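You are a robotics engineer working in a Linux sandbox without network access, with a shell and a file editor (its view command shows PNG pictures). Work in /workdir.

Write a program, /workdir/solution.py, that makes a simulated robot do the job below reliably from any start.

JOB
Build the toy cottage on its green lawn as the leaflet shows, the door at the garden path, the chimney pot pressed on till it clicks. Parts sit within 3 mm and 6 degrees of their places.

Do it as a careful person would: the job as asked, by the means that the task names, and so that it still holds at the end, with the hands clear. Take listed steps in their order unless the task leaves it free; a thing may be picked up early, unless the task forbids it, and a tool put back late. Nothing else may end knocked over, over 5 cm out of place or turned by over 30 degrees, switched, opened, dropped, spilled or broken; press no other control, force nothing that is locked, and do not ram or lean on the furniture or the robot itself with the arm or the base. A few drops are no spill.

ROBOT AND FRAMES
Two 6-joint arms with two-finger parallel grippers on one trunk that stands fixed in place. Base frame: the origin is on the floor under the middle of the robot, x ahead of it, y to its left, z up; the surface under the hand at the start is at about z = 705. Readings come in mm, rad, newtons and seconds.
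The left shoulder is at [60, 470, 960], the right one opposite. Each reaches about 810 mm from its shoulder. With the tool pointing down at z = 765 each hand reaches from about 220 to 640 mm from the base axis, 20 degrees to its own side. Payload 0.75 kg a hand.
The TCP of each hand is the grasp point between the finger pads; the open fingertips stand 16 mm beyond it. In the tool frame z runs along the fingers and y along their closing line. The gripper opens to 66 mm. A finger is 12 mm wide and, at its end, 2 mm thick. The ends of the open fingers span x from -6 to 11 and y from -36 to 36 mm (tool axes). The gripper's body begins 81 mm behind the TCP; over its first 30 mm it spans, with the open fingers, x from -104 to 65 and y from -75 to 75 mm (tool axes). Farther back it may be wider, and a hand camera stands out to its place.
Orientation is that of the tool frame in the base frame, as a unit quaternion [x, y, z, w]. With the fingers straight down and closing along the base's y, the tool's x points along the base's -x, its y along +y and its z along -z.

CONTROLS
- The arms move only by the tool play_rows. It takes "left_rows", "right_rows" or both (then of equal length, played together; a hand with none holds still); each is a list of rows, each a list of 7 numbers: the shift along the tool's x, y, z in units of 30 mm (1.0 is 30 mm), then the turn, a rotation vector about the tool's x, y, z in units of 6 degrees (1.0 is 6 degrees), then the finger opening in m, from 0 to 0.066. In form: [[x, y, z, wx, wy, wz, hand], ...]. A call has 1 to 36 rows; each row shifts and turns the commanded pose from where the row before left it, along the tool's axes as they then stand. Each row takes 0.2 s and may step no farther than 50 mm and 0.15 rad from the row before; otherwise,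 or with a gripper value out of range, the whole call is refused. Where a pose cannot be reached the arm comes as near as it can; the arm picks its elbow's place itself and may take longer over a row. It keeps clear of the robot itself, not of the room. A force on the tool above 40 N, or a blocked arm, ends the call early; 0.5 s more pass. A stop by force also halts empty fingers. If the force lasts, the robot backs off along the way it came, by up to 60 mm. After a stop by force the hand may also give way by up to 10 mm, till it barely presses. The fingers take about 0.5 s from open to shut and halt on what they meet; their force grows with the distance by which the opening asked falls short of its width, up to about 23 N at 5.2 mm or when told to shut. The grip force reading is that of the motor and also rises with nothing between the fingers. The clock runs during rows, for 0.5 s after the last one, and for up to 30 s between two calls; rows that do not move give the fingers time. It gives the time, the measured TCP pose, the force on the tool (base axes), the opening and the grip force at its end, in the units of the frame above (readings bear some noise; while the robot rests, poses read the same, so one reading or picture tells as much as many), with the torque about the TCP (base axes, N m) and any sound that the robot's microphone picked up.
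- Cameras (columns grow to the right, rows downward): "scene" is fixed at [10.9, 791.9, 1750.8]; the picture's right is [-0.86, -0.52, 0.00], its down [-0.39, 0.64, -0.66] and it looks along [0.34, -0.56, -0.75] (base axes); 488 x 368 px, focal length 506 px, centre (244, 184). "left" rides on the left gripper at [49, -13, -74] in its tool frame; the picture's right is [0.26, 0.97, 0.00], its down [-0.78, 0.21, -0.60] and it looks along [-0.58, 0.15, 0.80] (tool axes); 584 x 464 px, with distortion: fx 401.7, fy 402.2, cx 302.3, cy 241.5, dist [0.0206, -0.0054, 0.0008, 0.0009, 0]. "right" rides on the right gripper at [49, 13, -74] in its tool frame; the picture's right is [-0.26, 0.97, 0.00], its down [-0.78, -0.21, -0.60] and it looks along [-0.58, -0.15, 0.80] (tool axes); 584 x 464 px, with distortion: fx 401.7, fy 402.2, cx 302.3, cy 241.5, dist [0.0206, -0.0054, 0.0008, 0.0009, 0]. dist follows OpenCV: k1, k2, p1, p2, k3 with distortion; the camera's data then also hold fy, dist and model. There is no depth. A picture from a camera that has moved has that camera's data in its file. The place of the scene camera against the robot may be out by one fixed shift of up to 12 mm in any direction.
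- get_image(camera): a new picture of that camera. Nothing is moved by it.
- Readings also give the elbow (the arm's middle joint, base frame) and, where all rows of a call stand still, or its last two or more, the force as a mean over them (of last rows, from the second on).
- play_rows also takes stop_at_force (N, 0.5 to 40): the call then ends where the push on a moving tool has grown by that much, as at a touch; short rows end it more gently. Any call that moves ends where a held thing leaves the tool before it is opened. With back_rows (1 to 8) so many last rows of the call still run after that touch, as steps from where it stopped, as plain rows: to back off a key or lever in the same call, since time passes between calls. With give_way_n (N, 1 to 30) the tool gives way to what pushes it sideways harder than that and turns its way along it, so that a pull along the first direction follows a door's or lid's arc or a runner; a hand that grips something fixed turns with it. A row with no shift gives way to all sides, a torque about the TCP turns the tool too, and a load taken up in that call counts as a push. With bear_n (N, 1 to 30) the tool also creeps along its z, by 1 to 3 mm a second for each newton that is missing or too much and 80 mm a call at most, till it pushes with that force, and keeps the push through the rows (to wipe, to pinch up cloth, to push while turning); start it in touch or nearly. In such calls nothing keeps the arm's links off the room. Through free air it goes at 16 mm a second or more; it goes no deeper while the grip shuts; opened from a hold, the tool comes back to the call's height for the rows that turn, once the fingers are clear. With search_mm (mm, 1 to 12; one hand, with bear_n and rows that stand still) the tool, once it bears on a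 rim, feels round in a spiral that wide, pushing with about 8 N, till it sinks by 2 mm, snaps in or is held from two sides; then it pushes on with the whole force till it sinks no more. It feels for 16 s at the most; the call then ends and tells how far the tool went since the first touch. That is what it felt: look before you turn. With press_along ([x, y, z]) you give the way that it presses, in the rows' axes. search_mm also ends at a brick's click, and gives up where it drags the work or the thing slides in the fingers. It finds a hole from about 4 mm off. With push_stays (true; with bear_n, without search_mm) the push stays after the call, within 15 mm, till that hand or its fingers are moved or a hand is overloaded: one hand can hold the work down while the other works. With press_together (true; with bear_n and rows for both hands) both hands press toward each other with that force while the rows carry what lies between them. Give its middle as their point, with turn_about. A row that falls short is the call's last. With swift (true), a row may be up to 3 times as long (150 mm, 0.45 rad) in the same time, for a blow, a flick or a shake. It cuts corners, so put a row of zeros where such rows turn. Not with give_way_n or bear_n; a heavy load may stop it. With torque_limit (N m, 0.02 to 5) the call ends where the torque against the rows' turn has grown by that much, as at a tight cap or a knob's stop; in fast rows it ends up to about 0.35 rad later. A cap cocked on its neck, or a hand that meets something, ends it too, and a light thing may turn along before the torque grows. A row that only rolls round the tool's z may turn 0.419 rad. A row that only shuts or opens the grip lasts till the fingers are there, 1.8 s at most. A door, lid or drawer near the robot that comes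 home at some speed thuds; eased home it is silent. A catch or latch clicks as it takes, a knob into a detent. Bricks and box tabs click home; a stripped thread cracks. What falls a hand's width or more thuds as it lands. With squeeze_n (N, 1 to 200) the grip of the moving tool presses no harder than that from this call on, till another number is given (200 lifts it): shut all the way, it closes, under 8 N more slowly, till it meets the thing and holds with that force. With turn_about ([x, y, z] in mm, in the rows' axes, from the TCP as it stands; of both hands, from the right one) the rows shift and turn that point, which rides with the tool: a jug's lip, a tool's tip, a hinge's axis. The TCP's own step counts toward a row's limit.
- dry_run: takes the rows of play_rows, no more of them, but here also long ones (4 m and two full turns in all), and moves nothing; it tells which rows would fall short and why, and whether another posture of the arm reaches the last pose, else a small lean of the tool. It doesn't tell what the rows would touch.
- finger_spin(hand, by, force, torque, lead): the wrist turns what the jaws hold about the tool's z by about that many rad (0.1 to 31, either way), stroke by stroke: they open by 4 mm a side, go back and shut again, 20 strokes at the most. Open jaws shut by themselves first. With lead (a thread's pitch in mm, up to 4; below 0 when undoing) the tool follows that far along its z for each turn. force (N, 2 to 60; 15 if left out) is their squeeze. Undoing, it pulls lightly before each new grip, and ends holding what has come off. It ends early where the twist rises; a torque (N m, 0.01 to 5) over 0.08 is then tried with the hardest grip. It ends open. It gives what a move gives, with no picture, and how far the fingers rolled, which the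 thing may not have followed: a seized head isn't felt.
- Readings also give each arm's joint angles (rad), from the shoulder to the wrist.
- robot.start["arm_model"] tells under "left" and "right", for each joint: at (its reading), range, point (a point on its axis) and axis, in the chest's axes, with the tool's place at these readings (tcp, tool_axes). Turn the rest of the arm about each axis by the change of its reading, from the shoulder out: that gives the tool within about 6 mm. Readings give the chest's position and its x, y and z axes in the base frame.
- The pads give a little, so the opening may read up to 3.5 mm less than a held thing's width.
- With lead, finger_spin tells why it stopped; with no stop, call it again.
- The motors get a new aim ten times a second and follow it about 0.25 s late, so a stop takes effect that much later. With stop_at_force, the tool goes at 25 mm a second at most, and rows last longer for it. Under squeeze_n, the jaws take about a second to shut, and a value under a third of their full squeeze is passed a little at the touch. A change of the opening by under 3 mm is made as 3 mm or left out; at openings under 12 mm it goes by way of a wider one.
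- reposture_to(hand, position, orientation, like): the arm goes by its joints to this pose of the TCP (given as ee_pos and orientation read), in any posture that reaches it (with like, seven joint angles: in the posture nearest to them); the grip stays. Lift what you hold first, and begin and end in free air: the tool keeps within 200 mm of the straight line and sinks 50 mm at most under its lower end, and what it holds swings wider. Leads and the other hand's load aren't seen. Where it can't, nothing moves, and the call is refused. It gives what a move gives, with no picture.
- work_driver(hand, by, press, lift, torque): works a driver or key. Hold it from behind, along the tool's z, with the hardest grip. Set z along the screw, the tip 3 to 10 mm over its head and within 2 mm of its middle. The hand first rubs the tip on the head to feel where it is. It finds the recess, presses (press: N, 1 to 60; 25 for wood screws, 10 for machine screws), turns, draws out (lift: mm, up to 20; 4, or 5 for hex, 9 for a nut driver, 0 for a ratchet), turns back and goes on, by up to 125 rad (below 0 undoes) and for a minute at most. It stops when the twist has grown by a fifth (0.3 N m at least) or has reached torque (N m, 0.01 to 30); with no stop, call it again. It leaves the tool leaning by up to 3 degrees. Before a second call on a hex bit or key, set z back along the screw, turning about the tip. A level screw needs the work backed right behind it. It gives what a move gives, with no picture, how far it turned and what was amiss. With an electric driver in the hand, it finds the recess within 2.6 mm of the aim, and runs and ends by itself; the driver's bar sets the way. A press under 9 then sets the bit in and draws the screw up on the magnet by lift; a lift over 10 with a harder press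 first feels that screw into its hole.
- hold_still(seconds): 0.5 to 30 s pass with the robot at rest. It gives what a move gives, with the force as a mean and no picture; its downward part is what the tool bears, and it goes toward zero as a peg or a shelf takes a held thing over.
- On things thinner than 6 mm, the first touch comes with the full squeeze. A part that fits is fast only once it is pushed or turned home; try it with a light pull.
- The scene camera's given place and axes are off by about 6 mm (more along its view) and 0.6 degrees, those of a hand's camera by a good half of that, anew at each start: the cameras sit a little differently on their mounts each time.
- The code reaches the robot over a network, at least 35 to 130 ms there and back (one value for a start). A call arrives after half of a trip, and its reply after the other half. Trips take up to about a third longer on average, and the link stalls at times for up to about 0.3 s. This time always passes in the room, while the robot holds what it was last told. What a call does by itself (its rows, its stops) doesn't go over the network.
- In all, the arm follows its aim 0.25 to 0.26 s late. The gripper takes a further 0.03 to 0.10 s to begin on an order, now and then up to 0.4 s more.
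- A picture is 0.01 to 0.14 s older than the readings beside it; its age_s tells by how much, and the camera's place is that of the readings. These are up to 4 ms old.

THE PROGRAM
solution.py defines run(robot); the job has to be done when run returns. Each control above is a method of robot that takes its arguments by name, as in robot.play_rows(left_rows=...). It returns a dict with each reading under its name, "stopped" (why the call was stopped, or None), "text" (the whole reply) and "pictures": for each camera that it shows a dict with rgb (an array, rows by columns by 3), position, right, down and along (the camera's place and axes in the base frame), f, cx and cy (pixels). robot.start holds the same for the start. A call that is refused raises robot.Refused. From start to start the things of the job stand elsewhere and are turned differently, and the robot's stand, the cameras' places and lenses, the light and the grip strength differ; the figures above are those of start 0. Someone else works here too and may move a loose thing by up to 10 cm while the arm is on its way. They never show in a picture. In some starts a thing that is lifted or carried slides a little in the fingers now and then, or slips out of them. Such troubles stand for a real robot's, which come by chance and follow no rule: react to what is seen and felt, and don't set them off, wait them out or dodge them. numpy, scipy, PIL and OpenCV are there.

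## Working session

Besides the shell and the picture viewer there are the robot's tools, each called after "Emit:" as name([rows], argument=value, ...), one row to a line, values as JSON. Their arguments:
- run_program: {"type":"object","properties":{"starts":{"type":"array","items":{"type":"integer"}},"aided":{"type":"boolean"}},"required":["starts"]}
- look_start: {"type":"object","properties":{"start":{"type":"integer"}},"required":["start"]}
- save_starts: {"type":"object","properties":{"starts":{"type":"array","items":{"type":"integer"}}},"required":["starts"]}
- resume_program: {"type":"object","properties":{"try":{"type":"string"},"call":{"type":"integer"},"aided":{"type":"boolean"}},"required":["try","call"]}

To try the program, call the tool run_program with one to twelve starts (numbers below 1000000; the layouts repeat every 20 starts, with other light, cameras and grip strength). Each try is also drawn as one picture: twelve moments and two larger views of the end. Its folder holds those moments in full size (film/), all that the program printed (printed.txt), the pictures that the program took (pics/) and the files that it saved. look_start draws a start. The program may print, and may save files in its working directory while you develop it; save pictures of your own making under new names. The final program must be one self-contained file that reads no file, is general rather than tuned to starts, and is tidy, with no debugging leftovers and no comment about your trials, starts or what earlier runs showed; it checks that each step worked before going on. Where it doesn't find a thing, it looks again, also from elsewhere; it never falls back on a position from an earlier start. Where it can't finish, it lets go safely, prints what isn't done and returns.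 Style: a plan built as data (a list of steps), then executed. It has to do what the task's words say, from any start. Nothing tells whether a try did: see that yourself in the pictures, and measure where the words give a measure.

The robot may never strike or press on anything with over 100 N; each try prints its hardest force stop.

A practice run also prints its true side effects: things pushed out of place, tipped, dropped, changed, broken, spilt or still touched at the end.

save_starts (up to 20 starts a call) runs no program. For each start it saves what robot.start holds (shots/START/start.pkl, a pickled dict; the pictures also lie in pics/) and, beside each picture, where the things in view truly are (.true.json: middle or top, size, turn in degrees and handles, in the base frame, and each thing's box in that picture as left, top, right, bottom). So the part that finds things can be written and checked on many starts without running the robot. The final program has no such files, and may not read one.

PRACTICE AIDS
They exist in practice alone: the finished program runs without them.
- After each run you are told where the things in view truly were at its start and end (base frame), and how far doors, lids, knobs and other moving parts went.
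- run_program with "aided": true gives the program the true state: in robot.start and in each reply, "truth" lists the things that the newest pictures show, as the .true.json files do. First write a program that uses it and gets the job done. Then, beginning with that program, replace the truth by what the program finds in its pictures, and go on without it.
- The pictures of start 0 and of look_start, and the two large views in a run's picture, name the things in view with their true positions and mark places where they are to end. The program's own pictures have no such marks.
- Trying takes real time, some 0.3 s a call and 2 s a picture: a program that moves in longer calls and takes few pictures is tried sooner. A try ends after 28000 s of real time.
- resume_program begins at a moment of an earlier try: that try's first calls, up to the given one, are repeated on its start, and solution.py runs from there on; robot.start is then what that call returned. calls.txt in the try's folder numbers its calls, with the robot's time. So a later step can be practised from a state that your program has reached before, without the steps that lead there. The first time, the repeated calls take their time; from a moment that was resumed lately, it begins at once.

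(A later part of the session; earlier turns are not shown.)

Emit:
run_program(starts=[7019,7020,7021,7022,7023,7024,7025,7026,7027,7028,7029,7030])

```text
start 7019: the program ran to its end; ended at 550 s after 505 calls; force stops 0; side effects: none; picture: runs/066_start7019/film.png
truly, at the start (base frame, mm): cottage lawn middle [417.0, 46.0, 716.0], turned -90.0 degrees; grooved corner post middle [307.0, 235.0, 760.0], turned -90.0 degrees; grooved corner post middle [359.0, 235.0, 760.0], turned -90.0 degrees; grooved corner post middle [411.0, 235.0, 760.0], turned -90.0 degrees; grooved corner post middle [463.0, 235.0, 760.0], turned -90.0 degrees; cottage blue window panel middle [412.0, 375.0, 748.0], turned -90.0 degrees; cottage short side panel middle [304.0, 375.0, 748.0], turned -90.0 degrees; cottage short side panel middle [466.0, 375.0, 748.0], turned -90.0 degrees; cottage yellow door panel middle [358.0, 375.0, 748.0], turned -90.0 degrees; cottage roof middle [381.0, -278.0, 752.0], turned 156.0 degrees; wooden play tray middle [385.0, 330.0, 716.0], turned -90.0 degrees; wooden play tray middle [395.0, -276.0, 712.0], turned -94.0 degrees; blue stacking ring middle [585.0, -170.0, 714.0], turned -90.0 degrees; left birch drawer middle [381.0, 44.0, 591.0], slid to 0.0 (shut 0.0, open 304.0); leaflet middle [686.0, 175.0, 838.0], turned -97.0 degrees; green stacking ring middle [665.0, -115.0, 714.0], turned -90.0 degrees
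truly, at the end (base frame, mm): cottage lawn middle [417.0, 46.0, 716.0], turned -90.0 degrees; grooved corner post middle [376.0, -9.0, 761.0], turned -90.0 degrees; grooved corner post middle [456.0, 101.0, 761.0], turned -90.0 degrees; grooved corner post middle [376.0, 101.0, 761.0], turned -90.0 degrees; cottage short side panel middle [416.0, 101.0, 764.0], turned -180.0 degrees; cottage yellow door panel middle [376.0, 47.0, 764.0], turned -90.0 degrees; cottage roof middle [415.0, 46.0, 843.0], turned 90.0 degrees; chimney pot middle [415.0, 46.0, 888.0], turned -59.0 degrees; wooden play tray middle [386.0, 330.0, 716.0], turned -90.0 degrees; wooden play tray middle [395.0, -276.0, 712.0], turned -94.0 degrees; green hexagon block middle [608.0, -399.0, 724.0], turned -39.0 degrees; glockenspiel mallet middle [512.0, -570.0, 713.0], turned -90.0 degrees; blue cylinder block middle [608.0, -293.0, 724.0], turned -73.0 degrees; yellow triangle block middle [635.0, -343.0, 724.0], turned -56.0 degrees; middle birch drawer middle [381.0, -378.0, 591.0], slid to 0.0 (shut 0.0, open 304.0); toy glockenspiel middle [600.0, -570.0, 718.0], turned -90.0 degrees
truly, parts that move: left birch drawer slides from 0 (shut) to 304 (open) mm: 0 at the start, 0 to 0 on the way, 0 at the end; top grey drawer slides from 0 (shut) to 296 (open) mm: 0 at the start, 0 to 0 on the way, 0 at the end; middle birch drawer slides from 0 (shut) to 304 (open) mm: 0 at the start, 0 to 0 on the way, 0 at the end
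post: the post has not gone in
The cottage is built.

start 7020: the program ran to its end; ended at 601 s after 569 calls; force stops 0; side effects: none; picture: runs/066_start7020/film.png
truly, at the start (base frame, mm): cottage lawn middle [441.0, -9.0, 716.0], turned -101.0 degrees; grooved corner post middle [355.0, 195.0, 760.0], turned -91.0 degrees; grooved corner post middle [459.0, 193.0, 760.0], turned -91.0 degrees; grooved corner post middle [511.0, 192.0, 760.0], turned -91.0 degrees; cottage blue window panel middle [463.0, 333.0, 748.0], turned -91.0 degrees; cottage short side panel middle [355.0, 335.0, 748.0], turned -91.0 degrees; cottage short side panel middle [517.0, 332.0, 748.0], turned -91.0 degrees; cottage yellow door panel middle [409.0, 334.0, 748.0], turned -91.0 degrees; cottage roof middle [459.0, -287.0, 752.0], turned -74.0 degrees; chimney pot middle [421.0, -431.0, 720.0], turned -79.0 degrees; wooden play tray middle [435.0, 289.0, 716.0], turned -91.0 degrees; left birch drawer middle [431.0, -6.0, 591.0], slid to 0.0 (shut 0.0, open 304.0); wooden play tray middle [440.0, -313.0, 712.0], turned -88.0 degrees; leaflet middle [729.0, 148.0, 838.0], turned -90.0 degrees
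truly, at the end (base frame, mm): cottage lawn middle [441.0, -9.0, 716.0], turned -101.0 degrees; grooved corner post middle [469.0, -71.0, 761.0], turned 169.0 degrees; grooved corner post middle [391.0, -55.0, 761.0], turned -11.0 degrees; grooved corner post middle [490.0, 37.0, 761.0], turned -101.0 degrees; grooved corner post middle [412.0, 53.0, 761.0], turned -101.0 degrees; cottage short side panel middle [430.0, -63.0, 764.0], turned -11.0 degrees; cottage short side panel middle [451.0, 45.0, 764.0], turned 169.0 degrees; cottage yellow door panel middle [401.0, -1.0, 764.0], turned -101.0 degrees; cottage roof middle [439.0, -8.0, 843.0], turned -101.0 degrees; chimney pot middle [439.0, -8.0, 888.0], turned -92.0 degrees; wooden play tray middle [440.0, -313.0, 712.0], turned -88.0 degrees; wooden play tray middle [434.0, 289.0, 716.0], turned -91.0 degrees; green hexagon block middle [658.0, -449.0, 724.0], turned -39.0 degrees; blue cylinder block middle [658.0, -343.0, 724.0], turned -73.0 degrees; middle birch drawer middle [431.0, -428.0, 591.0], slid to 0.0 (shut 0.0, open 304.0); yellow triangle block middle [685.0, -393.0, 724.0], turned -56.0 degrees
truly, parts that move: left birch drawer slides from 0 (shut) to 304 (open) mm: 0 at the start, 0 to 0 on the way, 0 at the end; top grey drawer slides from 0 (shut) to 296 (open) mm: 0 at the start, 0 to 0 on the way, 0 at the end; middle birch drawer slides from 0 (shut) to 304 (open) mm: 0 at the start, 0 to 0 on the way, 0 at the end
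The cottage is built.

start 7021: the program ran to its end; ended at 517 s after 481 calls; force stops 0; side effects: none; picture: runs/066_start7021/film.png
truly, at the start (base frame, mm): cottage lawn middle [355.0, 84.0, 716.0], turned -83.0 degrees; grooved corner post middle [253.0, 271.0, 760.0], turned -93.0 degrees; grooved corner post middle [305.0, 268.0, 760.0], turned -93.0 degrees; grooved corner post middle [357.0, 266.0, 760.0], turned -93.0 degrees; grooved corner post middle [409.0, 263.0, 760.0], turned -93.0 degrees; cottage blue window panel middle [365.0, 406.0, 748.0], turned -93.0 degrees; cottage short side panel middle [257.0, 411.0, 748.0], turned -93.0 degrees; cottage short side panel middle [419.0, 403.0, 748.0], turned -93.0 degrees; cottage yellow door panel middle [311.0, 408.0, 748.0], turned -93.0 degrees; cottage roof middle [305.0, -269.0, 752.0], turned 138.0 degrees; chimney pot middle [347.0, -426.0, 714.0], turned 89.0 degrees; wooden play tray middle [336.0, 362.0, 716.0], turned -93.0 degrees; wooden play tray middle [314.0, -242.0, 712.0], turned -88.0 degrees; blue stacking ring middle [535.0, -170.0, 714.0], turned -90.0 degrees; leaflet middle [655.0, 186.0, 838.0], turned -87.0 degrees
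truly, at the end (base frame, mm): cottage lawn middle [355.0, 84.0, 716.0], turned -83.0 degrees; grooved corner post middle [322.0, 25.0, 761.0], turned -83.0 degrees; grooved corner post middle [309.0, 134.0, 761.0], turned -83.0 degrees; grooved corner post middle [388.0, 143.0, 761.0], turned -83.0 degrees; cottage short side panel middle [349.0, 139.0, 764.0], turned -173.0 degrees; cottage yellow door panel middle [315.0, 79.0, 764.0], turned -83.0 degrees; cottage roof middle [355.0, 83.0, 843.0], turned 97.0 degrees; chimney pot middle [355.0, 83.0, 888.0], turned -125.0 degrees; wooden play tray middle [336.0, 362.0, 716.0], turned -93.0 degrees; wooden play tray middle [314.0, -242.0, 712.0], turned -88.0 degrees; green hexagon block middle [558.0, -399.0, 724.0], turned -39.0 degrees; blue cylinder block middle [558.0, -293.0, 724.0], turned -73.0 degrees; yellow triangle block middle [585.0, -343.0, 724.0], turned -56.0 degrees; glockenspiel mallet middle [462.0, -570.0, 713.0], turned -90.0 degrees; toy glockenspiel middle [550.0, -570.0, 718.0], turned -90.0 degrees; red cube block middle [580.0, -240.0, 721.0], turned -90.0 degrees
The cottage is built.

start 7022: the program ran to its end; ended at 513 s after 501 calls; force stops 0; side effects: none; picture: runs/066_start7022/film.png
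truly, at the start (base frame, mm): cottage lawn middle [418.0, 55.0, 716.0], turned -87.0 degrees; grooved corner post middle [306.0, 228.0, 760.0], turned -90.0 degrees; grooved corner post middle [358.0, 228.0, 760.0], turned -90.0 degrees; grooved corner post middle [410.0, 228.0, 760.0], turned -90.0 degrees; grooved corner post middle [462.0, 228.0, 760.0], turned -90.0 degrees; cottage blue window panel middle [411.0, 368.0, 748.0], turned -90.0 degrees; cottage short side panel middle [303.0, 368.0, 748.0], turned -90.0 degrees; cottage short side panel middle [465.0, 368.0, 748.0], turned -90.0 degrees; cottage yellow door panel middle [357.0, 368.0, 748.0], turned -90.0 degrees; cottage roof middle [419.0, -165.0, 752.0], turned -176.0 degrees; chimney pot middle [372.0, -450.0, 714.0], turned 171.0 degrees; wooden play tray middle [384.0, 323.0, 716.0], turned -90.0 degrees; leaflet middle [649.0, 187.0, 838.0], turned -95.0 degrees; wooden play tray middle [379.0, -239.0, 712.0], turned -87.0 degrees
truly, at the end (base frame, mm): cottage lawn middle [418.0, 56.0, 716.0], turned -87.0 degrees; grooved corner post middle [382.0, -2.0, 761.0], turned -86.0 degrees; grooved corner post middle [375.0, 108.0, 761.0], turned -86.0 degrees; cottage yellow door panel middle [379.0, 54.0, 764.0], turned -86.0 degrees; cottage roof middle [418.0, 56.0, 843.0], turned -86.0 degrees; chimney pot middle [418.0, 56.0, 888.0], turned -80.0 degrees; wooden play tray middle [384.0, 324.0, 716.0], turned -90.0 degrees; wooden play tray middle [379.0, -239.0, 712.0], turned -87.0 degrees; green hexagon block middle [608.0, -399.0, 724.0], turned -39.0 degrees; glockenspiel mallet middle [512.0, -570.0, 713.0], turned -90.0 degrees; blue cylinder block middle [608.0, -293.0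, 724.0], turned -73.0 degrees; yellow triangle block middle [635.0, -343.0, 724.0], turned -56.0 degrees; middle birch drawer middle [381.0, -378.0, 591.0], slid to 0.0 (shut 0.0, open 304.0); toy glockenspiel middle [600.0, -570.0, 718.0], turned -90.0 degrees; red cube block middle [630.0, -240.0, 721.0], turned -90.0 degrees; leaflet middle [649.0, 187.0, 838.0], turned -95.0 degrees
truly, parts that move: left birch drawer slides from 0 (shut) to 304 (open) mm: 0 at the start, 0 to 0 on the way, 0 at the end; top grey drawer slides from 0 (shut) to 296 (open) mm: 0 at the start, 0 to 0 on the way, 0 at the end; middle birch drawer slides from 0 (shut) to 304 (open) mm: 0 at the start, 0 to 0 on the way, 0 at the end
The cottage is built.

start 7023: the program ran to its end; ended at 556 s after 509 calls; force stops 0; side effects: none; picture: runs/066_start7023/film.png
truly, at the start (base frame, mm): cottage lawn middle [401.0, 100.0, 716.0], turned -112.0 degrees; grooved corner post middle [351.0, 310.0, 760.0], turned -93.0 degrees; grooved corner post middle [403.0, 307.0, 760.0], turned -93.0 degrees; grooved corner post middle [455.0, 305.0, 760.0], turned -93.0 degrees; grooved corner post middle [507.0, 302.0, 760.0], turned -93.0 degrees; cottage blue window panel middle [463.0, 444.0, 748.0], turned -93.0 degrees; cottage short side panel middle [355.0, 450.0, 748.0], turned -93.0 degrees; cottage short side panel middle [517.0, 442.0, 748.0], turned -93.0 degrees; cottage yellow door panel middle [409.0, 447.0, 748.0], turned -93.0 degrees; cottage roof middle [463.0, -226.0, 752.0], turned -109.0 degrees; chimney pot middle [331.0, -260.0, 720.0], turned -129.0 degrees; wooden play tray middle [433.0, 401.0, 716.0], turned -93.0 degrees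; leaflet middle [689.0, 240.0, 838.0], turned -90.0 degrees; wooden play tray middle [423.0, -208.0, 712.0], turned -92.0 degrees
truly, at the end (base frame, mm): cottage lawn middle [401.0, 100.0, 716.0], turned -112.0 degrees; grooved corner post middle [343.0, 63.0, 761.0], turned -112.0 degrees; grooved corner post middle [458.0, 136.0, 760.0], turned -112.0 degrees; grooved corner post middle [384.0, 166.0, 760.0], turned -112.0 degrees; cottage short side panel middle [421.0, 151.0, 764.0], turned 158.0 degrees; cottage yellow door panel middle [364.0, 116.0, 764.0], turned -112.0 degrees; cottage roof middle [400.0, 100.0, 843.0], turned 68.0 degrees; chimney pot middle [400.0, 100.0, 888.0], turned -110.0 degrees; wooden play tray middle [433.0, 401.0, 716.0], turned -93.0 degrees; wooden play tray middle [423.0, -208.0, 712.0], turned -92.0 degrees; glockenspiel mallet middle [562.0, -520.0, 713.0], turned -90.0 degrees; green hexagon block middle [658.0, -349.0, 724.0], turned -39.0 degrees; middle birch drawer middle [431.0, -328.0, 591.0], slid to 0.0 (shut 0.0, open 304.0); leaflet middle [689.0, 240.0, 838.0], turned -90.0 degrees; toy glockenspiel middle [650.0, -520.0, 718.0], turned -90.0 degrees
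truly, parts that move: left birch drawer slides from 0 (shut) to 304 (open) mm: 0 at the start, 0 to 0 on the way, 0 at the end; middle birch drawer slides from 0 (shut) to 304 (open) mm: 0 at the start, 0 to 0 on the way, 0 at the end; top grey drawer slides from 0 (shut) to 296 (open) mm: 0 at the start, 0 to 0 on the way, 0 at the end; middle grey drawer slides from 0 (shut) to 296 (open) mm: 0 at the start, 0 to 0 on the way, 0 at the end
The cottage is built.

start 7024: the program ran to its end; ended at 548 s after 510 calls; force stops 0; side effects: none; picture: runs/066_start7024/film.png
truly, at the start (base frame, mm): cottage lawn middle [346.0, -18.0, 716.0], turned 109.0 degrees; grooved corner post middle [297.0, 200.0, 760.0], turned -95.0 degrees; grooved corner post middle [349.0, 196.0, 760.0], turned -95.0 degrees; grooved corner post middle [401.0, 192.0, 760.0], turned -95.0 degrees; grooved corner post middle [452.0, 188.0, 760.0], turned -95.0 degrees; cottage blue window panel middle [413.0, 331.0, 748.0], turned -95.0 degrees; cottage short side panel middle [305.0, 340.0, 748.0], turned -95.0 degrees; cottage short side panel middle [467.0, 327.0, 748.0], turned -95.0 degrees; cottage yellow door panel middle [359.0, 336.0, 748.0], turned -95.0 degrees; cottage roof middle [415.0, -283.0, 752.0], turned -79.0 degrees; chimney pot middle [298.0, -302.0, 720.0], turned -56.0 degrees; wooden play tray middle [382.0, 289.0, 716.0], turned -95.0 degrees; leaflet middle [693.0, 143.0, 838.0], turned -86.0 degrees
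truly, at the end (base frame, mm): cottage lawn middle [346.0, -18.0, 716.0], turned 109.0 degrees; grooved corner post middle [402.0, -57.0, 761.0], turned 20.0 degrees; grooved corner post middle [290.0, 20.0, 760.0], turned -161.0 degrees; grooved corner post middle [365.0, 47.0, 761.0], turned -71.0 degrees; cottage short side panel middle [327.0, 34.0, 764.0], turned -160.0 degrees; cottage roof middle [346.0, -18.0, 843.0], turned -70.0 degrees; chimney pot middle [346.0, -18.0, 888.0], turned -52.0 degrees; wooden play tray middle [394.0, -307.0, 712.0], turned -93.0 degrees; wooden play tray middle [382.0, 289.0, 716.0], turned -95.0 degrees; green hexagon block middle [608.0, -449.0, 724.0], turned -39.0 degrees; blue cylinder block middle [608.0, -343.0, 724.0], turned -73.0 degrees; yellow triangle block middle [635.0, -393.0, 724.0], turned -56.0 degrees; red cube block middle [630.0, -290.0, 721.0], turned -90.0 degrees; blue stacking ring middle [585.0, -220.0, 714.0], turned -90.0 degrees; glockenspiel mallet middle [512.0, -620.0, 713.0], turned -90.0 degrees; toy glockenspiel middle [600.0, -620.0, 718.0], turned -90.0 degrees
truly, parts that move: top grey drawer slides from 0 (shut) to 296 (open) mm: 0 at the start, 0 to 0 on the way, 0 at the end; left birch drawer slides from 0 (shut) to 304 (open) mm: 0 at the start, 0 to 0 on the way, 0 at the end
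The cottage is built.

start 7025: the program ran to its end; ended at 516 s after 494 calls; force stops 0; side effects: none; picture: runs/066_start7025/film.png
truly, at the start (base frame, mm): cottage lawn middle [352.0, 27.0, 716.0], turned 75.0 degrees; grooved corner post middle [251.0, 263.0, 760.0], turned -94.0 degrees; grooved corner post middle [302.0, 259.0, 760.0], turned -94.0 degrees; grooved corner post middle [354.0, 256.0, 760.0], turned -94.0 degrees; grooved corner post middle [406.0, 253.0, 760.0], turned -94.0 degrees; cottage blue window panel middle [365.0, 396.0, 748.0], turned -94.0 degrees; cottage short side panel middle [257.0, 403.0, 748.0], turned -94.0 degrees; cottage short side panel middle [418.0, 392.0, 748.0], turned -94.0 degrees; cottage yellow door panel middle [311.0, 399.0, 748.0], turned -94.0 degrees; cottage roof middle [396.0, -246.0, 752.0], turned 89.0 degrees; chimney pot middle [248.0, -243.0, 720.0], turned 165.0 degrees; wooden play tray middle [335.0, 353.0, 716.0], turned -94.0 degrees; wooden play tray middle [343.0, -258.0, 712.0], turned -91.0 degrees; blue stacking ring middle [535.0, -170.0, 714.0], turned -90.0 degrees; leaflet middle [654.0, 187.0, 838.0], turned -100.0 degrees; green stacking ring middle [615.0, -115.0, 714.0], turned -90.0 degrees
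truly, at the end (base frame, mm): cottage lawn middle [352.0, 27.0, 716.0], turned 75.0 degrees; grooved corner post middle [300.0, -16.0, 760.0], turned -105.0 degrees; grooved corner post middle [405.0, 69.0, 760.0], turned -104.0 degrees; grooved corner post middle [328.0, 90.0, 760.0], turned -105.0 degrees; cottage blue window panel middle [314.0, 37.0, 764.0], turned -105.0 degrees; cottage short side panel middle [367.0, 79.0, 764.0], turned 165.0 degrees; cottage roof middle [352.0, 27.0, 843.0], turned 75.0 degrees; chimney pot middle [352.0, 27.0, 888.0], turned -169.0 degrees; wooden play tray middle [334.0, 353.0, 716.0], turned -94.0 degrees; wooden play tray middle [343.0, -258.0, 712.0], turned -91.0 degrees; green hexagon block middle [558.0, -399.0, 724.0], turned -39.0 degrees; blue cylinder block middle [558.0, -293.0, 724.0], turned -73.0 degrees; yellow triangle block middle [585.0, -343.0, 724.0], turned -56.0 degrees; glockenspiel mallet middle [462.0, -570.0, 713.0], turned -90.0 degrees; toy glockenspiel middle [550.0, -570.0, 718.0], turned -90.0 degrees; red cube block middle [580.0, -240.0, 721.0], turned -90.0 degrees
The cottage is built.

start 7026: the program ran to its end; ended at 575 s after 546 calls; force stops 0; side effects: none; picture: runs/066_start7026/film.png
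truly, at the start (base frame, mm): cottage lawn middle [421.0, 34.0, 716.0], turned -32.0 degrees; grooved corner post middle [307.0, 276.0, 760.0], turned -94.0 degrees; grooved corner post middle [359.0, 273.0, 760.0], turned -94.0 degrees; grooved corner post middle [410.0, 269.0, 760.0], turned -94.0 degrees; grooved corner post middle [462.0, 266.0, 760.0], turned -94.0 degrees; cottage blue window panel middle [421.0, 409.0, 748.0], turned -94.0 degrees; cottage short side panel middle [313.0, 416.0, 748.0], turned -94.0 degrees; cottage short side panel middle [475.0, 405.0, 748.0], turned -94.0 degrees; cottage yellow door panel middle [367.0, 412.0, 748.0], turned -94.0 degrees; cottage roof middle [375.0, -228.0, 752.0], turned -153.0 degrees; chimney pot middle [325.0, -387.0, 720.0], turned 51.0 degrees; wooden play tray middle [391.0, 366.0, 716.0], turned -94.0 degrees; top grey drawer middle [374.0, 486.0, 567.0], slid to 0.0 (shut 0.0, open 296.0); wooden play tray middle [364.0, -270.0, 712.0], turned -89.0 degrees; left birch drawer middle [381.0, 44.0, 591.0], slid to 0.0 (shut 0.0, open 304.0); leaflet middle [675.0, 182.0, 838.0], turned -85.0 degrees
truly, at the end (base frame, mm): cottage lawn middle [421.0, 34.0, 716.0], turned -32.0 degrees; grooved corner post middle [446.0, -30.0, 760.0], turned 148.0 degrees; grooved corner post middle [489.0, 38.0, 760.0], turned 148.0 degrees; grooved corner post middle [396.0, 97.0, 760.0], turned -122.0 degrees; cottage blue window panel middle [442.0, 67.0, 764.0], turned 148.0 degrees; cottage yellow door panel middle [400.0, 0.0, 764.0], turned 147.0 degrees; cottage roof middle [421.0, 34.0, 843.0], turned -32.0 degrees; chimney pot middle [421.0, 34.0, 888.0], turned -141.0 degrees; wooden play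 tray middle [391.0, 366.0, 716.0], turned -94.0 degrees; wooden play tray middle [364.0, -270.0, 712.0], turned -89.0 degrees; green hexagon block middle [608.0, -399.0, 724.0], turned -39.0 degrees; glockenspiel mallet middle [512.0, -570.0, 713.0], turned -90.0 degrees; blue cylinder block middle [608.0, -293.0, 724.0], turned -73.0 degrees; yellow triangle block middle [635.0, -343.0, 724.0], turned -56.0 degrees; middle birch drawer middle [381.0, -378.0, 591.0], slid to 0.0 (shut 0.0, open 304.0); toy glockenspiel middle [600.0, -570.0, 718.0], turned -90.0 degrees
truly, parts that move: top grey drawer slides from 0 (shut) to 296 (open) mm: 0 at the start, 0 to 0 on the way, 0 at the end; left birch drawer slides from 0 (shut) to 304 (open) mm: 0 at the start, 0 to 0 on the way, 0 at the end; middle birch drawer slides from 0 (shut) to 304 (open) mm: 0 at the start, 0 to 0 on the way, 0 at the end
post: the post stands on the rim of its socket
The cottage is built.

start 7027: the program ran to its end; ended at 486 s after 477 calls; force stops 0; side effects: none; picture: runs/066_start7027/film.png
truly, at the start (base frame, mm): cottage lawn middle [441.0, 143.0, 716.0], turned 77.0 degrees; grooved corner post middle [341.0, 379.0, 760.0], turned -100.0 degrees; grooved corner post middle [392.0, 369.0, 760.0], turned -100.0 degrees; grooved corner post middle [443.0, 360.0, 760.0], turned -100.0 degrees; grooved corner post middle [494.0, 351.0, 760.0], turned -100.0 degrees; cottage blue window panel middle [469.0, 498.0, 748.0], turned -100.0 degrees; cottage short side panel middle [363.0, 517.0, 748.0], turned -100.0 degrees; cottage short side panel middle [523.0, 488.0, 748.0], turned -100.0 degrees; cottage yellow door panel middle [416.0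, 507.0, 748.0], turned -100.0 degrees; cottage roof middle [418.0, -139.0, 752.0], turned -63.0 degrees; chimney pot middle [443.0, -340.0, 715.0], turned -23.0 degrees; wooden play tray middle [435.0, -150.0, 712.0], turned -90.0 degrees; wooden play tray middle [435.0, 458.0, 716.0], turned -100.0 degrees; left birch drawer middle [431.0, 144.0, 591.0], slid to 0.0 (shut 0.0, open 304.0); blue stacking ring middle [635.0, -70.0, 714.0], turned -90.0 degrees
truly, at the end (base frame, mm): cottage lawn middle [441.0, 143.0, 716.0], turned 77.0 degrees; grooved corner post middle [468.0, 81.0, 761.0], turned -103.0 degrees; grooved corner post middle [390.0, 99.0, 761.0], turned -103.0 degrees; grooved corner post middle [493.0, 188.0, 761.0], turned -103.0 degrees; grooved corner post middle [415.0, 206.0, 761.0], turned -103.0 degrees; cottage blue window panel middle [402.0, 153.0, 764.0], turned -103.0 degrees; cottage short side panel middle [454.0, 198.0, 764.0], turned 167.0 degrees; cottage yellow door panel middle [481.0, 134.0, 764.0], turned -103.0 degrees; cottage roof middle [442.0, 144.0, 843.0], turned -104.0 degrees; chimney pot middle [442.0, 144.0, 888.0], turned -93.0 degrees; wooden play tray middle [432.0, 459.0, 716.0], turned -101.0 degrees; glockenspiel mallet middle [562.0, -470.0, 713.0], turned -90.0 degrees; wooden play tray middle [435.0, -150.0, 712.0], turned -90.0 degrees; toy glockenspiel middle [650.0, -470.0, 718.0], turned -90.0 degrees; green hexagon block middle [658.0, -299.0, 724.0], turned -39.0 degrees; middle birch drawer middle [431.0, -278.0, 591.0], slid to 0.0 (shut 0.0, open 304.0)
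truly, parts that move: left birch drawer slides from 0 (shut) to 304 (open) mm: 0 at the start, 0 to 0 on the way, 0 at the end; top grey drawer slides from 0 (shut) to 296 (open) mm: 0 at the start, 0 to 0 on the way, 0 at the end; middle birch drawer slides from 0 (shut) to 304 (open) mm: 0 at the start, 0 to 0 on the way, 0 at the end
The cottage is built.

start 7028: the program ran to its end; ended at 560 s after 537 calls; force stops 0; side effects: none; picture: runs/066_start7028/film.png
truly, at the start (base frame, mm): cottage lawn middle [484.0, 81.0, 716.0], turned -7.0 degrees; grooved corner post middle [407.0, 285.0, 760.0], turned -90.0 degrees; grooved corner post middle [459.0, 285.0, 760.0], turned -90.0 degrees; grooved corner post middle [511.0, 285.0, 760.0], turned -90.0 degrees; grooved corner post middle [563.0, 285.0, 760.0], turned -90.0 degrees; cottage blue window panel middle [512.0, 425.0, 748.0], turned -90.0 degrees; cottage short side panel middle [404.0, 425.0, 748.0], turned -90.0 degrees; cottage short side panel middle [566.0, 425.0, 748.0], turned -90.0 degrees; cottage yellow door panel middle [458.0, 425.0, 748.0], turned -90.0 degrees; cottage roof middle [488.0, -181.0, 752.0], turned -71.0 degrees; chimney pot middle [393.0, -326.0, 720.0], turned 128.0 degrees; wooden play tray middle [485.0, 380.0, 716.0], turned -90.0 degrees; wooden play tray middle [470.0, -208.0, 712.0], turned -85.0 degrees; left birch drawer middle [481.0, 94.0, 591.0], slid to 0.0 (shut 0.0, open 304.0); blue stacking ring middle [685.0, -120.0, 714.0], turned -90.0 degrees; top grey drawer middle [474.0, 536.0, 567.0], slid to 0.0 (shut 0.0, open 296.0)
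truly, at the end (base frame, mm): cottage lawn middle [484.0, 81.0, 716.0], turned -7.0 degrees; grooved corner post middle [424.0, 48.0, 761.0], turned -97.0 degrees; grooved corner post middle [435.0, 128.0, 761.0], turned -97.0 degrees; grooved corner post middle [544.0, 114.0, 761.0], turned -97.0 degrees; cottage blue window panel middle [489.0, 120.0, 764.0], turned 173.0 degrees; cottage short side panel middle [430.0, 87.0, 764.0], turned -97.0 degrees; cottage roof middle [484.0, 81.0, 843.0], turned -7.0 degrees; chimney pot middle [484.0, 81.0, 888.0], turned -145.0 degrees; wooden play tray middle [485.0, 380.0, 716.0], turned -90.0 degrees; wooden play tray middle [471.0, -208.0, 712.0], turned -85.0 degrees; glockenspiel mallet middle [612.0, -520.0, 713.0], turned -90.0 degrees; middle birch drawer middle [481.0, -328.0, 591.0], slid to 0.0 (shut 0.0, open 304.0)
truly, parts that move: left birch drawer slides from 0 (shut) to 304 (open) mm: 0 at the start, 0 to 0 on the way, 0 at the end; top grey drawer slides from 0 (shut) to 296 (open) mm: 0 at the start, 0 to 0 on the way, 0 at the end; middle birch drawer slides from 0 (shut) to 304 (open) mm: 0 at the start, 0 to 0 on the way, 0 at the end
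The cottage is built.

start 7029: the program ran to its end; ended at 647 s after 654 calls; force stops 0; side effects: none; picture: runs/066_start7029/film.png
truly, at the start (base frame, mm): cottage lawn middle [520.0, -3.0, 716.0], turned -77.0 degrees; grooved corner post middle [417.0, 200.0, 760.0], turned -86.0 degrees; grooved corner post middle [469.0, 203.0, 760.0], turned -86.0 degrees; grooved corner post middle [521.0, 207.0, 760.0], turned -86.0 degrees; grooved corner post middle [573.0, 210.0, 760.0], turned -86.0 degrees; cottage blue window panel middle [513.0, 346.0, 748.0], turned -86.0 degrees; cottage short side panel middle [405.0, 339.0, 748.0], turned -86.0 degrees; cottage short side panel middle [566.0, 350.0, 748.0], turned -86.0 degrees; cottage yellow door panel middle [459.0, 343.0, 748.0], turned -86.0 degrees; cottage roof middle [438.0, -252.0, 752.0], turned 12.0 degrees; chimney pot middle [436.0, -489.0, 715.0], turned -118.0 degrees; wooden play tray middle [489.0, 300.0, 716.0], turned -86.0 degrees; wooden play tray middle [473.0, -297.0, 712.0], turned -87.0 degrees
truly, at the end (base frame, mm): cottage lawn middle [520.0, -3.0, 716.0], turned -77.0 degrees; grooved corner post middle [493.0, -65.0, 761.0], turned -78.0 degrees; grooved corner post middle [468.0, 42.0, 761.0], turned -77.0 degrees; grooved corner post middle [547.0, 59.0, 761.0], turned -77.0 degrees; cottage short side panel middle [507.0, 50.0, 764.0], turned -168.0 degrees; cottage yellow door panel middle [480.0, -12.0, 764.0], turned -77.0 degrees; cottage roof middle [519.0, -2.0, 843.0], turned 102.0 degrees; chimney pot middle [519.0, -2.0, 888.0], turned -127.0 degrees; wooden play tray middle [473.0, -297.0, 712.0], turned -87.0 degrees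; wooden play tray middle [489.0, 300.0, 716.0], turned -86.0 degrees; middle birch drawer middle [481.0, -428.0, 591.0], slid to 0.0 (shut 0.0, open 304.0)
truly, parts that move: left birch drawer slides from 0 (shut) to 304 (open) mm: 0 at the start, 0 to 0 on the way, 0 at the end; middle birch drawer slides from 0 (shut) to 304 (open) mm: 0 at the start, 0 to 0 on the way, 0 at the end
post: the post has not gone in
post: the post has not gone in
blue panel: the blue panel has missed a groove
The cottage is built.

start 7030: the program ran to its end; ended at 591 s after 578 calls; force stops 0; side effects: none; picture: runs/066_start7030/film.png
truly, at the start (base frame, mm): cottage lawn middle [439.0, 127.0, 716.0], turned -158.0 degrees; grooved corner post middle [362.0, 322.0, 760.0], turned -89.0 degrees; grooved corner post middle [414.0, 323.0, 760.0], turned -89.0 degrees; grooved corner post middle [466.0, 324.0, 760.0], turned -89.0 degrees; grooved corner post middle [518.0, 325.0, 760.0], turned -89.0 degrees; cottage blue window panel middle [464.0, 464.0, 748.0], turned -89.0 degrees; cottage short side panel middle [356.0, 462.0, 748.0], turned -89.0 degrees; cottage short side panel middle [518.0, 465.0, 748.0], turned -89.0 degrees; cottage yellow door panel middle [410.0, 463.0, 748.0], turned -89.0 degrees; cottage roof middle [452.0, -139.0, 752.0], turned 54.0 degrees; chimney pot middle [442.0, -289.0, 720.0], turned -90.0 degrees; wooden play tray middle [438.0, 419.0, 716.0], turned -89.0 degrees; wooden play tray middle [455.0, -166.0, 712.0], turned -90.0 degrees; leaflet middle [741.0, 293.0, 838.0], turned -106.0 degrees
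truly, at the end (base frame, mm): cottage lawn middle [439.0, 127.0, 716.0], turned -158.0 degrees; grooved corner post middle [403.0, 69.0, 761.0], turned -68.0 degrees; grooved corner post middle [506.0, 111.0, 761.0], turned -68.0 degrees; grooved corner post middle [373.0, 143.0, 761.0], turned -158.0 degrees; grooved corner post middle [475.0, 185.0, 761.0], turned -68.0 degrees; cottage short side panel middle [388.0, 106.0, 764.0], turned -68.0 degrees; cottage short side panel middle [490.0, 148.0, 764.0], turned -68.0 degrees; cottage yellow door panel middle [424.0, 164.0, 764.0], turned -158.0 degrees; cottage roof middle [439.0, 128.0, 843.0], turned 22.0 degrees; chimney pot middle [439.0, 128.0, 888.0], turned -42.0 degrees; wooden play tray middle [438.0, 419.0, 716.0], turned -89.0 degrees; glockenspiel mallet middle [562.0, -470.0, 713.0], turned -90.0 degrees; wooden play tray middle [455.0, -166.0, 712.0], turned -90.0 degrees; toy glockenspiel middle [650.0, -470.0, 718.0], turned -90.0 degrees; green hexagon block middle [658.0, -299.0, 724.0], turned -39.0 degrees
white panel: the white panel has missed a groove
pot: the pot is not where it was
The cottage is built.
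```

```bash
cd /workdir && for d in runs/066_*; do echo == $d; grep -n "RECONCILED\|TROUBLE\|SEATED roof\|doubtful\|by rows\|GAVE" $d/trace.txt | cut -c1-170; done
```

```text
== runs/066_start7019
43:RECONCILED right 0
58:TROUBLE the post has not gone in
357:SEATED roof True [-0.56 -0.43  0.21 -1.06 -0.12 -0.28] [0.26 0.39 0.3  0.17 0.12 0.22]
410:SEATED roof True [-0.66 -1.34  0.34 -0.26  0.03  0.36] [0.25 0.21 0.24 0.15 0.13 0.13]
== runs/066_start7020
373:SEATED roof True [ 0.33 -0.1   0.88  0.56 -0.09 -0.82] [0.26 0.45 0.28 0.18 0.12 0.25]
432:SEATED roof True [ 0.3   1.7   0.76  0.1   0.01 -0.11] [0.23 0.23 0.27 0.17 0.14 0.13]
== runs/066_start7021
329:SEATED roof True [-0.15 -0.73  1.14  0.1   0.07 -0.15] [0.44 0.25 0.32 0.14 0.12 0.18]
387:SEATED roof True [-1.2   0.3   0.61  0.01 -0.04  0.07] [0.23 0.25 0.24 0.23 0.12 0.13]
== runs/066_start7022
337:SEATED roof True [ 1.06 -0.26  0.75  0.28  0.1  -0.1 ] [0.28 0.34 0.35 0.18 0.12 0.18]
394:SEATED roof True [ 0.66 -0.27  0.41  0.4  -0.08  0.01] [0.23 0.22 0.24 0.16 0.11 0.14]
== runs/066_start7023
327:SEATED roof True [-0.67 -0.07  0.68  0.   -0.03 -0.13] [0.43 0.25 0.26 0.14 0.13 0.18]
386:SEATED roof True [-0.13 -0.41  0.46 -0.11  0.17 -0.2 ] [0.25 0.22 0.23 0.16 0.13 0.13]
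== runs/066_start7024
335:SEATED roof True [ 0.45 -0.33  0.67 -0.63  0.13  0.19] [0.26 0.4  0.31 0.16 0.13 0.26]
391:SEATED roof True [-0.1  -0.56  0.6   0.15 -0.03  0.21] [0.27 0.26 0.24 0.17 0.13 0.15]
== runs/066_start7025
314:SEATED roof True [-0.    0.51  0.5  -0.18 -0.21  0.13] [0.28 0.36 0.35 0.19 0.12 0.2 ]
380:SEATED roof True [ 0.16  0.48  0.49 -0.13 -0.1  -0.09] [0.27 0.25 0.26 0.18 0.14 0.14]
== runs/066_start7026
152:TROUBLE the post stands on the rim of its socket
369:SEATED roof True [ 0.5  -0.23  0.38  0.16  0.01  0.23] [0.31 0.34 0.51 0.14 0.18 0.26]
399:by rows [-0.12  0.44  2.37  0.97 -0.44  0.63] [-0.45  0.45  2.01  0.84 -0.02  1.19]
400:by rows, missed [ 0.   -0.    0.   -0.01  0.    0.  ]
430:SEATED roof True [-0.64 -0.6   0.36 -0.12  0.15 -0.13] [0.25 0.25 0.28 0.21 0.14 0.13]
== runs/066_start7027
319:SEATED roof True [-0.15  0.43  0.38  0.19 -0.17 -0.15] [0.46 0.27 0.32 0.15 0.13 0.22]
375:SEATED roof True [ 0.29 -0.17  0.53 -0.21 -0.19 -0.8 ] [0.28 0.23 0.26 0.16 0.13 0.14]
== runs/066_start7028
351:SEATED roof True [0.83 0.55 0.56 0.22 0.16 0.29] [0.38 0.18 0.26 0.12 0.12 0.16]
417:SEATED roof True [ 0.92 -0.52  0.49  0.43  0.11  0.2 ] [0.27 0.26 0.3  0.2  0.13 0.16]
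== runs/066_start7029
56:TROUBLE the post has not gone in
77:TROUBLE the post has not gone in
241:TROUBLE the blue panel has missed a groove
429:SEATED roof True [ 0.16 -0.52  0.55  0.04  0.11 -0.08] [0.49 0.25 0.3  0.12 0.13 0.2 ]
490:SEATED roof True [ 0.85  0.42  0.58  0.01 -0.06 -0.25] [0.23 0.22 0.25 0.16 0.13 0.13]
== runs/066_start7030
275:TROUBLE the white panel has missed a groove
383:SEATED roof True [-0.18  0.23  0.72  0.04  0.01  0.02] [0.26 0.38 0.3  0.21 0.14 0.22]
408:TROUBLE the pot is not where it was
436:by rows [-0.77  0.48  2.03  0.06 -0.08  0.42] [-0.89  0.57  1.65  0.26  0.2   1.06]
437:by rows, missed [ 0.    0.01 -0.   -0.    0.    0.02]
468:SEATED roof True [-0.74  0.66  0.92  0.14 -0.02 -0.38] [0.27 0.24 0.24 0.15 0.14 0.15]
```

```bash
cd /workdir && sed -n 290,408p src/h_job.py
```

```text
            self.close_on(part, hold, above)
            part.origin = part.placed() if part.origin is None else part.origin
            rig.glide(hold.arm, above(hold.arm.placed(), LIFT))
            self.back_off(hold.arm)
            self.check_hold(hold.arm)
        for _ in range(3):
            arm, planner = part.parent, Planner(rig, part, seat())
            put = planner.delivery(arm)
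            relay = planner.relay([Hold(0.0, arm, inverse(part.local), None)], 3.0, put.cost if put else np.inf)
            if put and not relay:
                return put
            if not relay:
                break
            note('relay', '%.1f' % relay.cost, tw(to_twist(relay.taker.tool)))
            rig.park(relay.taker.arm)
            rig.go(arm, [relay.meeting])
            self.check_hold(arm)
            self.close_on(part, relay.taker, behind)
            self.let_go(arm, behind)
            self.back_off(arm)
            self.check_hold(part.parent)
        raise PoorHold(part)

    def post_watch(self, put, base, seat):
        """Sets the free hand where it sees best how the other one brings the part to the seat."""
        rig, arm, watcher, part = self.rig, put.arm, self.rig.other(put.arm), put.arm.held
        space, focus = Space(rig, watcher, openings=[66]), above(seat, part.entry)
        for posture in put.postures:
            space.mind(posture)
        ready = arm.chain.nearest(above(focus, 5) @ inverse(part.local), put.postures[1])
        with arm.imagined(ready):
            known = self.world.insight(arm.picture, arm.camera, [part, base], focus)
        for distances in ((185, 250), (320, 400)):
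            with arm.imagined(ready):
                posture = rig.vantage(space, [part, base], focus, known, distances)
            note('vantage', posture)
            if posture is not None:
                with suppress(NoWay):
                    rig.travel(watcher, posture)
                    rig.grip(watcher, 66)
                    return

    def align(self, arm, target, about, loose):
        """Brings a frame on the held part to where the target function says, as both cameras see it."""
        part = arm.held
        self.rig.glide(arm, above(target(), 8), part.local @ about)
        for attempt in range(5):
            self.watch(arm)
            miss = np.abs(to_twist(inverse(part.placed() @ about) @ target()))
            note('align', attempt, tw(miss))
            if np.linalg.norm(miss[:3]) > 4:
                self.rig.glide(arm, above(target(), 1.5), part.local @ about)
            self.rig.hone(arm, target(), part.local @ about, loose, 4)
            if attempt and (miss < 3 * loose).all():
                return
        raise Trouble(f"the {part.name} can't be lined up")

    def settle(self, arm, target, about, loose, within, tries=12):
        """Gets a frame on the held part down to within this height over the target.

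        While the part stands on an edge, it is swayed, and now and then lifted, lined up and lowered anew.
        """
        rig, frame = self.rig, arm.held.local @ about
        for count in range(tries):
            height = (arm.placed() @ frame - target)[2, 3]
            if height < within:
                return
            if count % 4 < 3:
                rig.nudge(arm, pose(2 * around(count)) @ target, frame, loose)
            else:
                rig.hone(arm, above(target, height + 2.5), frame, loose, 4)
                rig.creep(arm, above(target, height + 1.5), target, frame, loose)
            note('feel', tw(to_twist(inverse(target) @ arm.held.placed() @ about)), arm.force)
        if (arm.placed() @ frame - target)[2, 3] > within:
            raise Trouble(f"the {arm.held.name} is caught")

    def ease(self, arm, stages, about, loose):
        """Leads a frame on the held part through these poses, and makes sure that nothing holds it up."""
        for first, last in zip(stages, stages[1:]):
            self.rig.creep(arm, first, last, arm.held.local @ about, loose)
            note('ease', tw(to_twist(inverse(last) @ arm.held.placed() @ about)), arm.force)
            self.settle(arm, last, about, loose, 3.0)

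    def lower(self, arm, target, tries=12):
        """Lowers the held part along its guides, with so many tries to work it down if it is held up."""
        for _ in range(2):
            self.rig.glide(arm, target, arm.held.local, 6.0)
            note('lower', tw(to_twist(inverse(target) @ arm.held.placed())), arm.force)
            if (arm.held.placed() - target)[2, 3] < 5.0:
                return
        self.settle(arm, target, np.eye(4), spreads(0.5, 1.2, 0.7, 0.5), 5.0, tries)

    def miss(self, arm, seat):
        return to_twist(inverse(seat()) @ arm.held.placed())

    def check_entry(self, arm, seat, height, aside):
        """Makes sure that the held part has gone in: it is no higher over the seat and no farther aside than this."""
        self.scout.allow_for_pushes()
        self.watch(arm)
        miss = self.miss(arm, seat)
        note('entered', tw(miss))
        if miss[2] > height or np.linalg.norm(miss[:2]) > aside:
            raise Trouble(f"the {arm.held.name} has not gone in")

    def plant(self, arm, seat):
        """Lowers a post into its socket in a soft grip, which lets the socket's bevel lead it.

        A post that stands on the rim slides up in that grip unfelt, so the pictures have to rule that out.
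        """
        post, entry = arm.held, arm.held.entry
        self.align(arm, lambda: above(seat(), entry + 3), np.eye(4), spreads(0.6, 1.5, 0.6, 0.7))
        self.rig.grip(arm, 0, 2.5)
        self.ease(arm, [above(seat(), entry + 2), above(seat(), entry - 7)], np.eye(4), spreads(0.4, 1.2, 0.7, 0.7))
        self.check_entry(arm, seat, entry - 3.5, 6)
        self.lower(arm, above(seat(), -1))
        self.watch(arm)
        self.scout.consider(post, above(post.placed(), entry - self.miss(arm, seat)[2]), 1.5 * self.SLIDE)
        note('PLANTED', tw(self.miss(arm, seat)))
        if self.miss(arm, seat)[2] > entry / 2:
```

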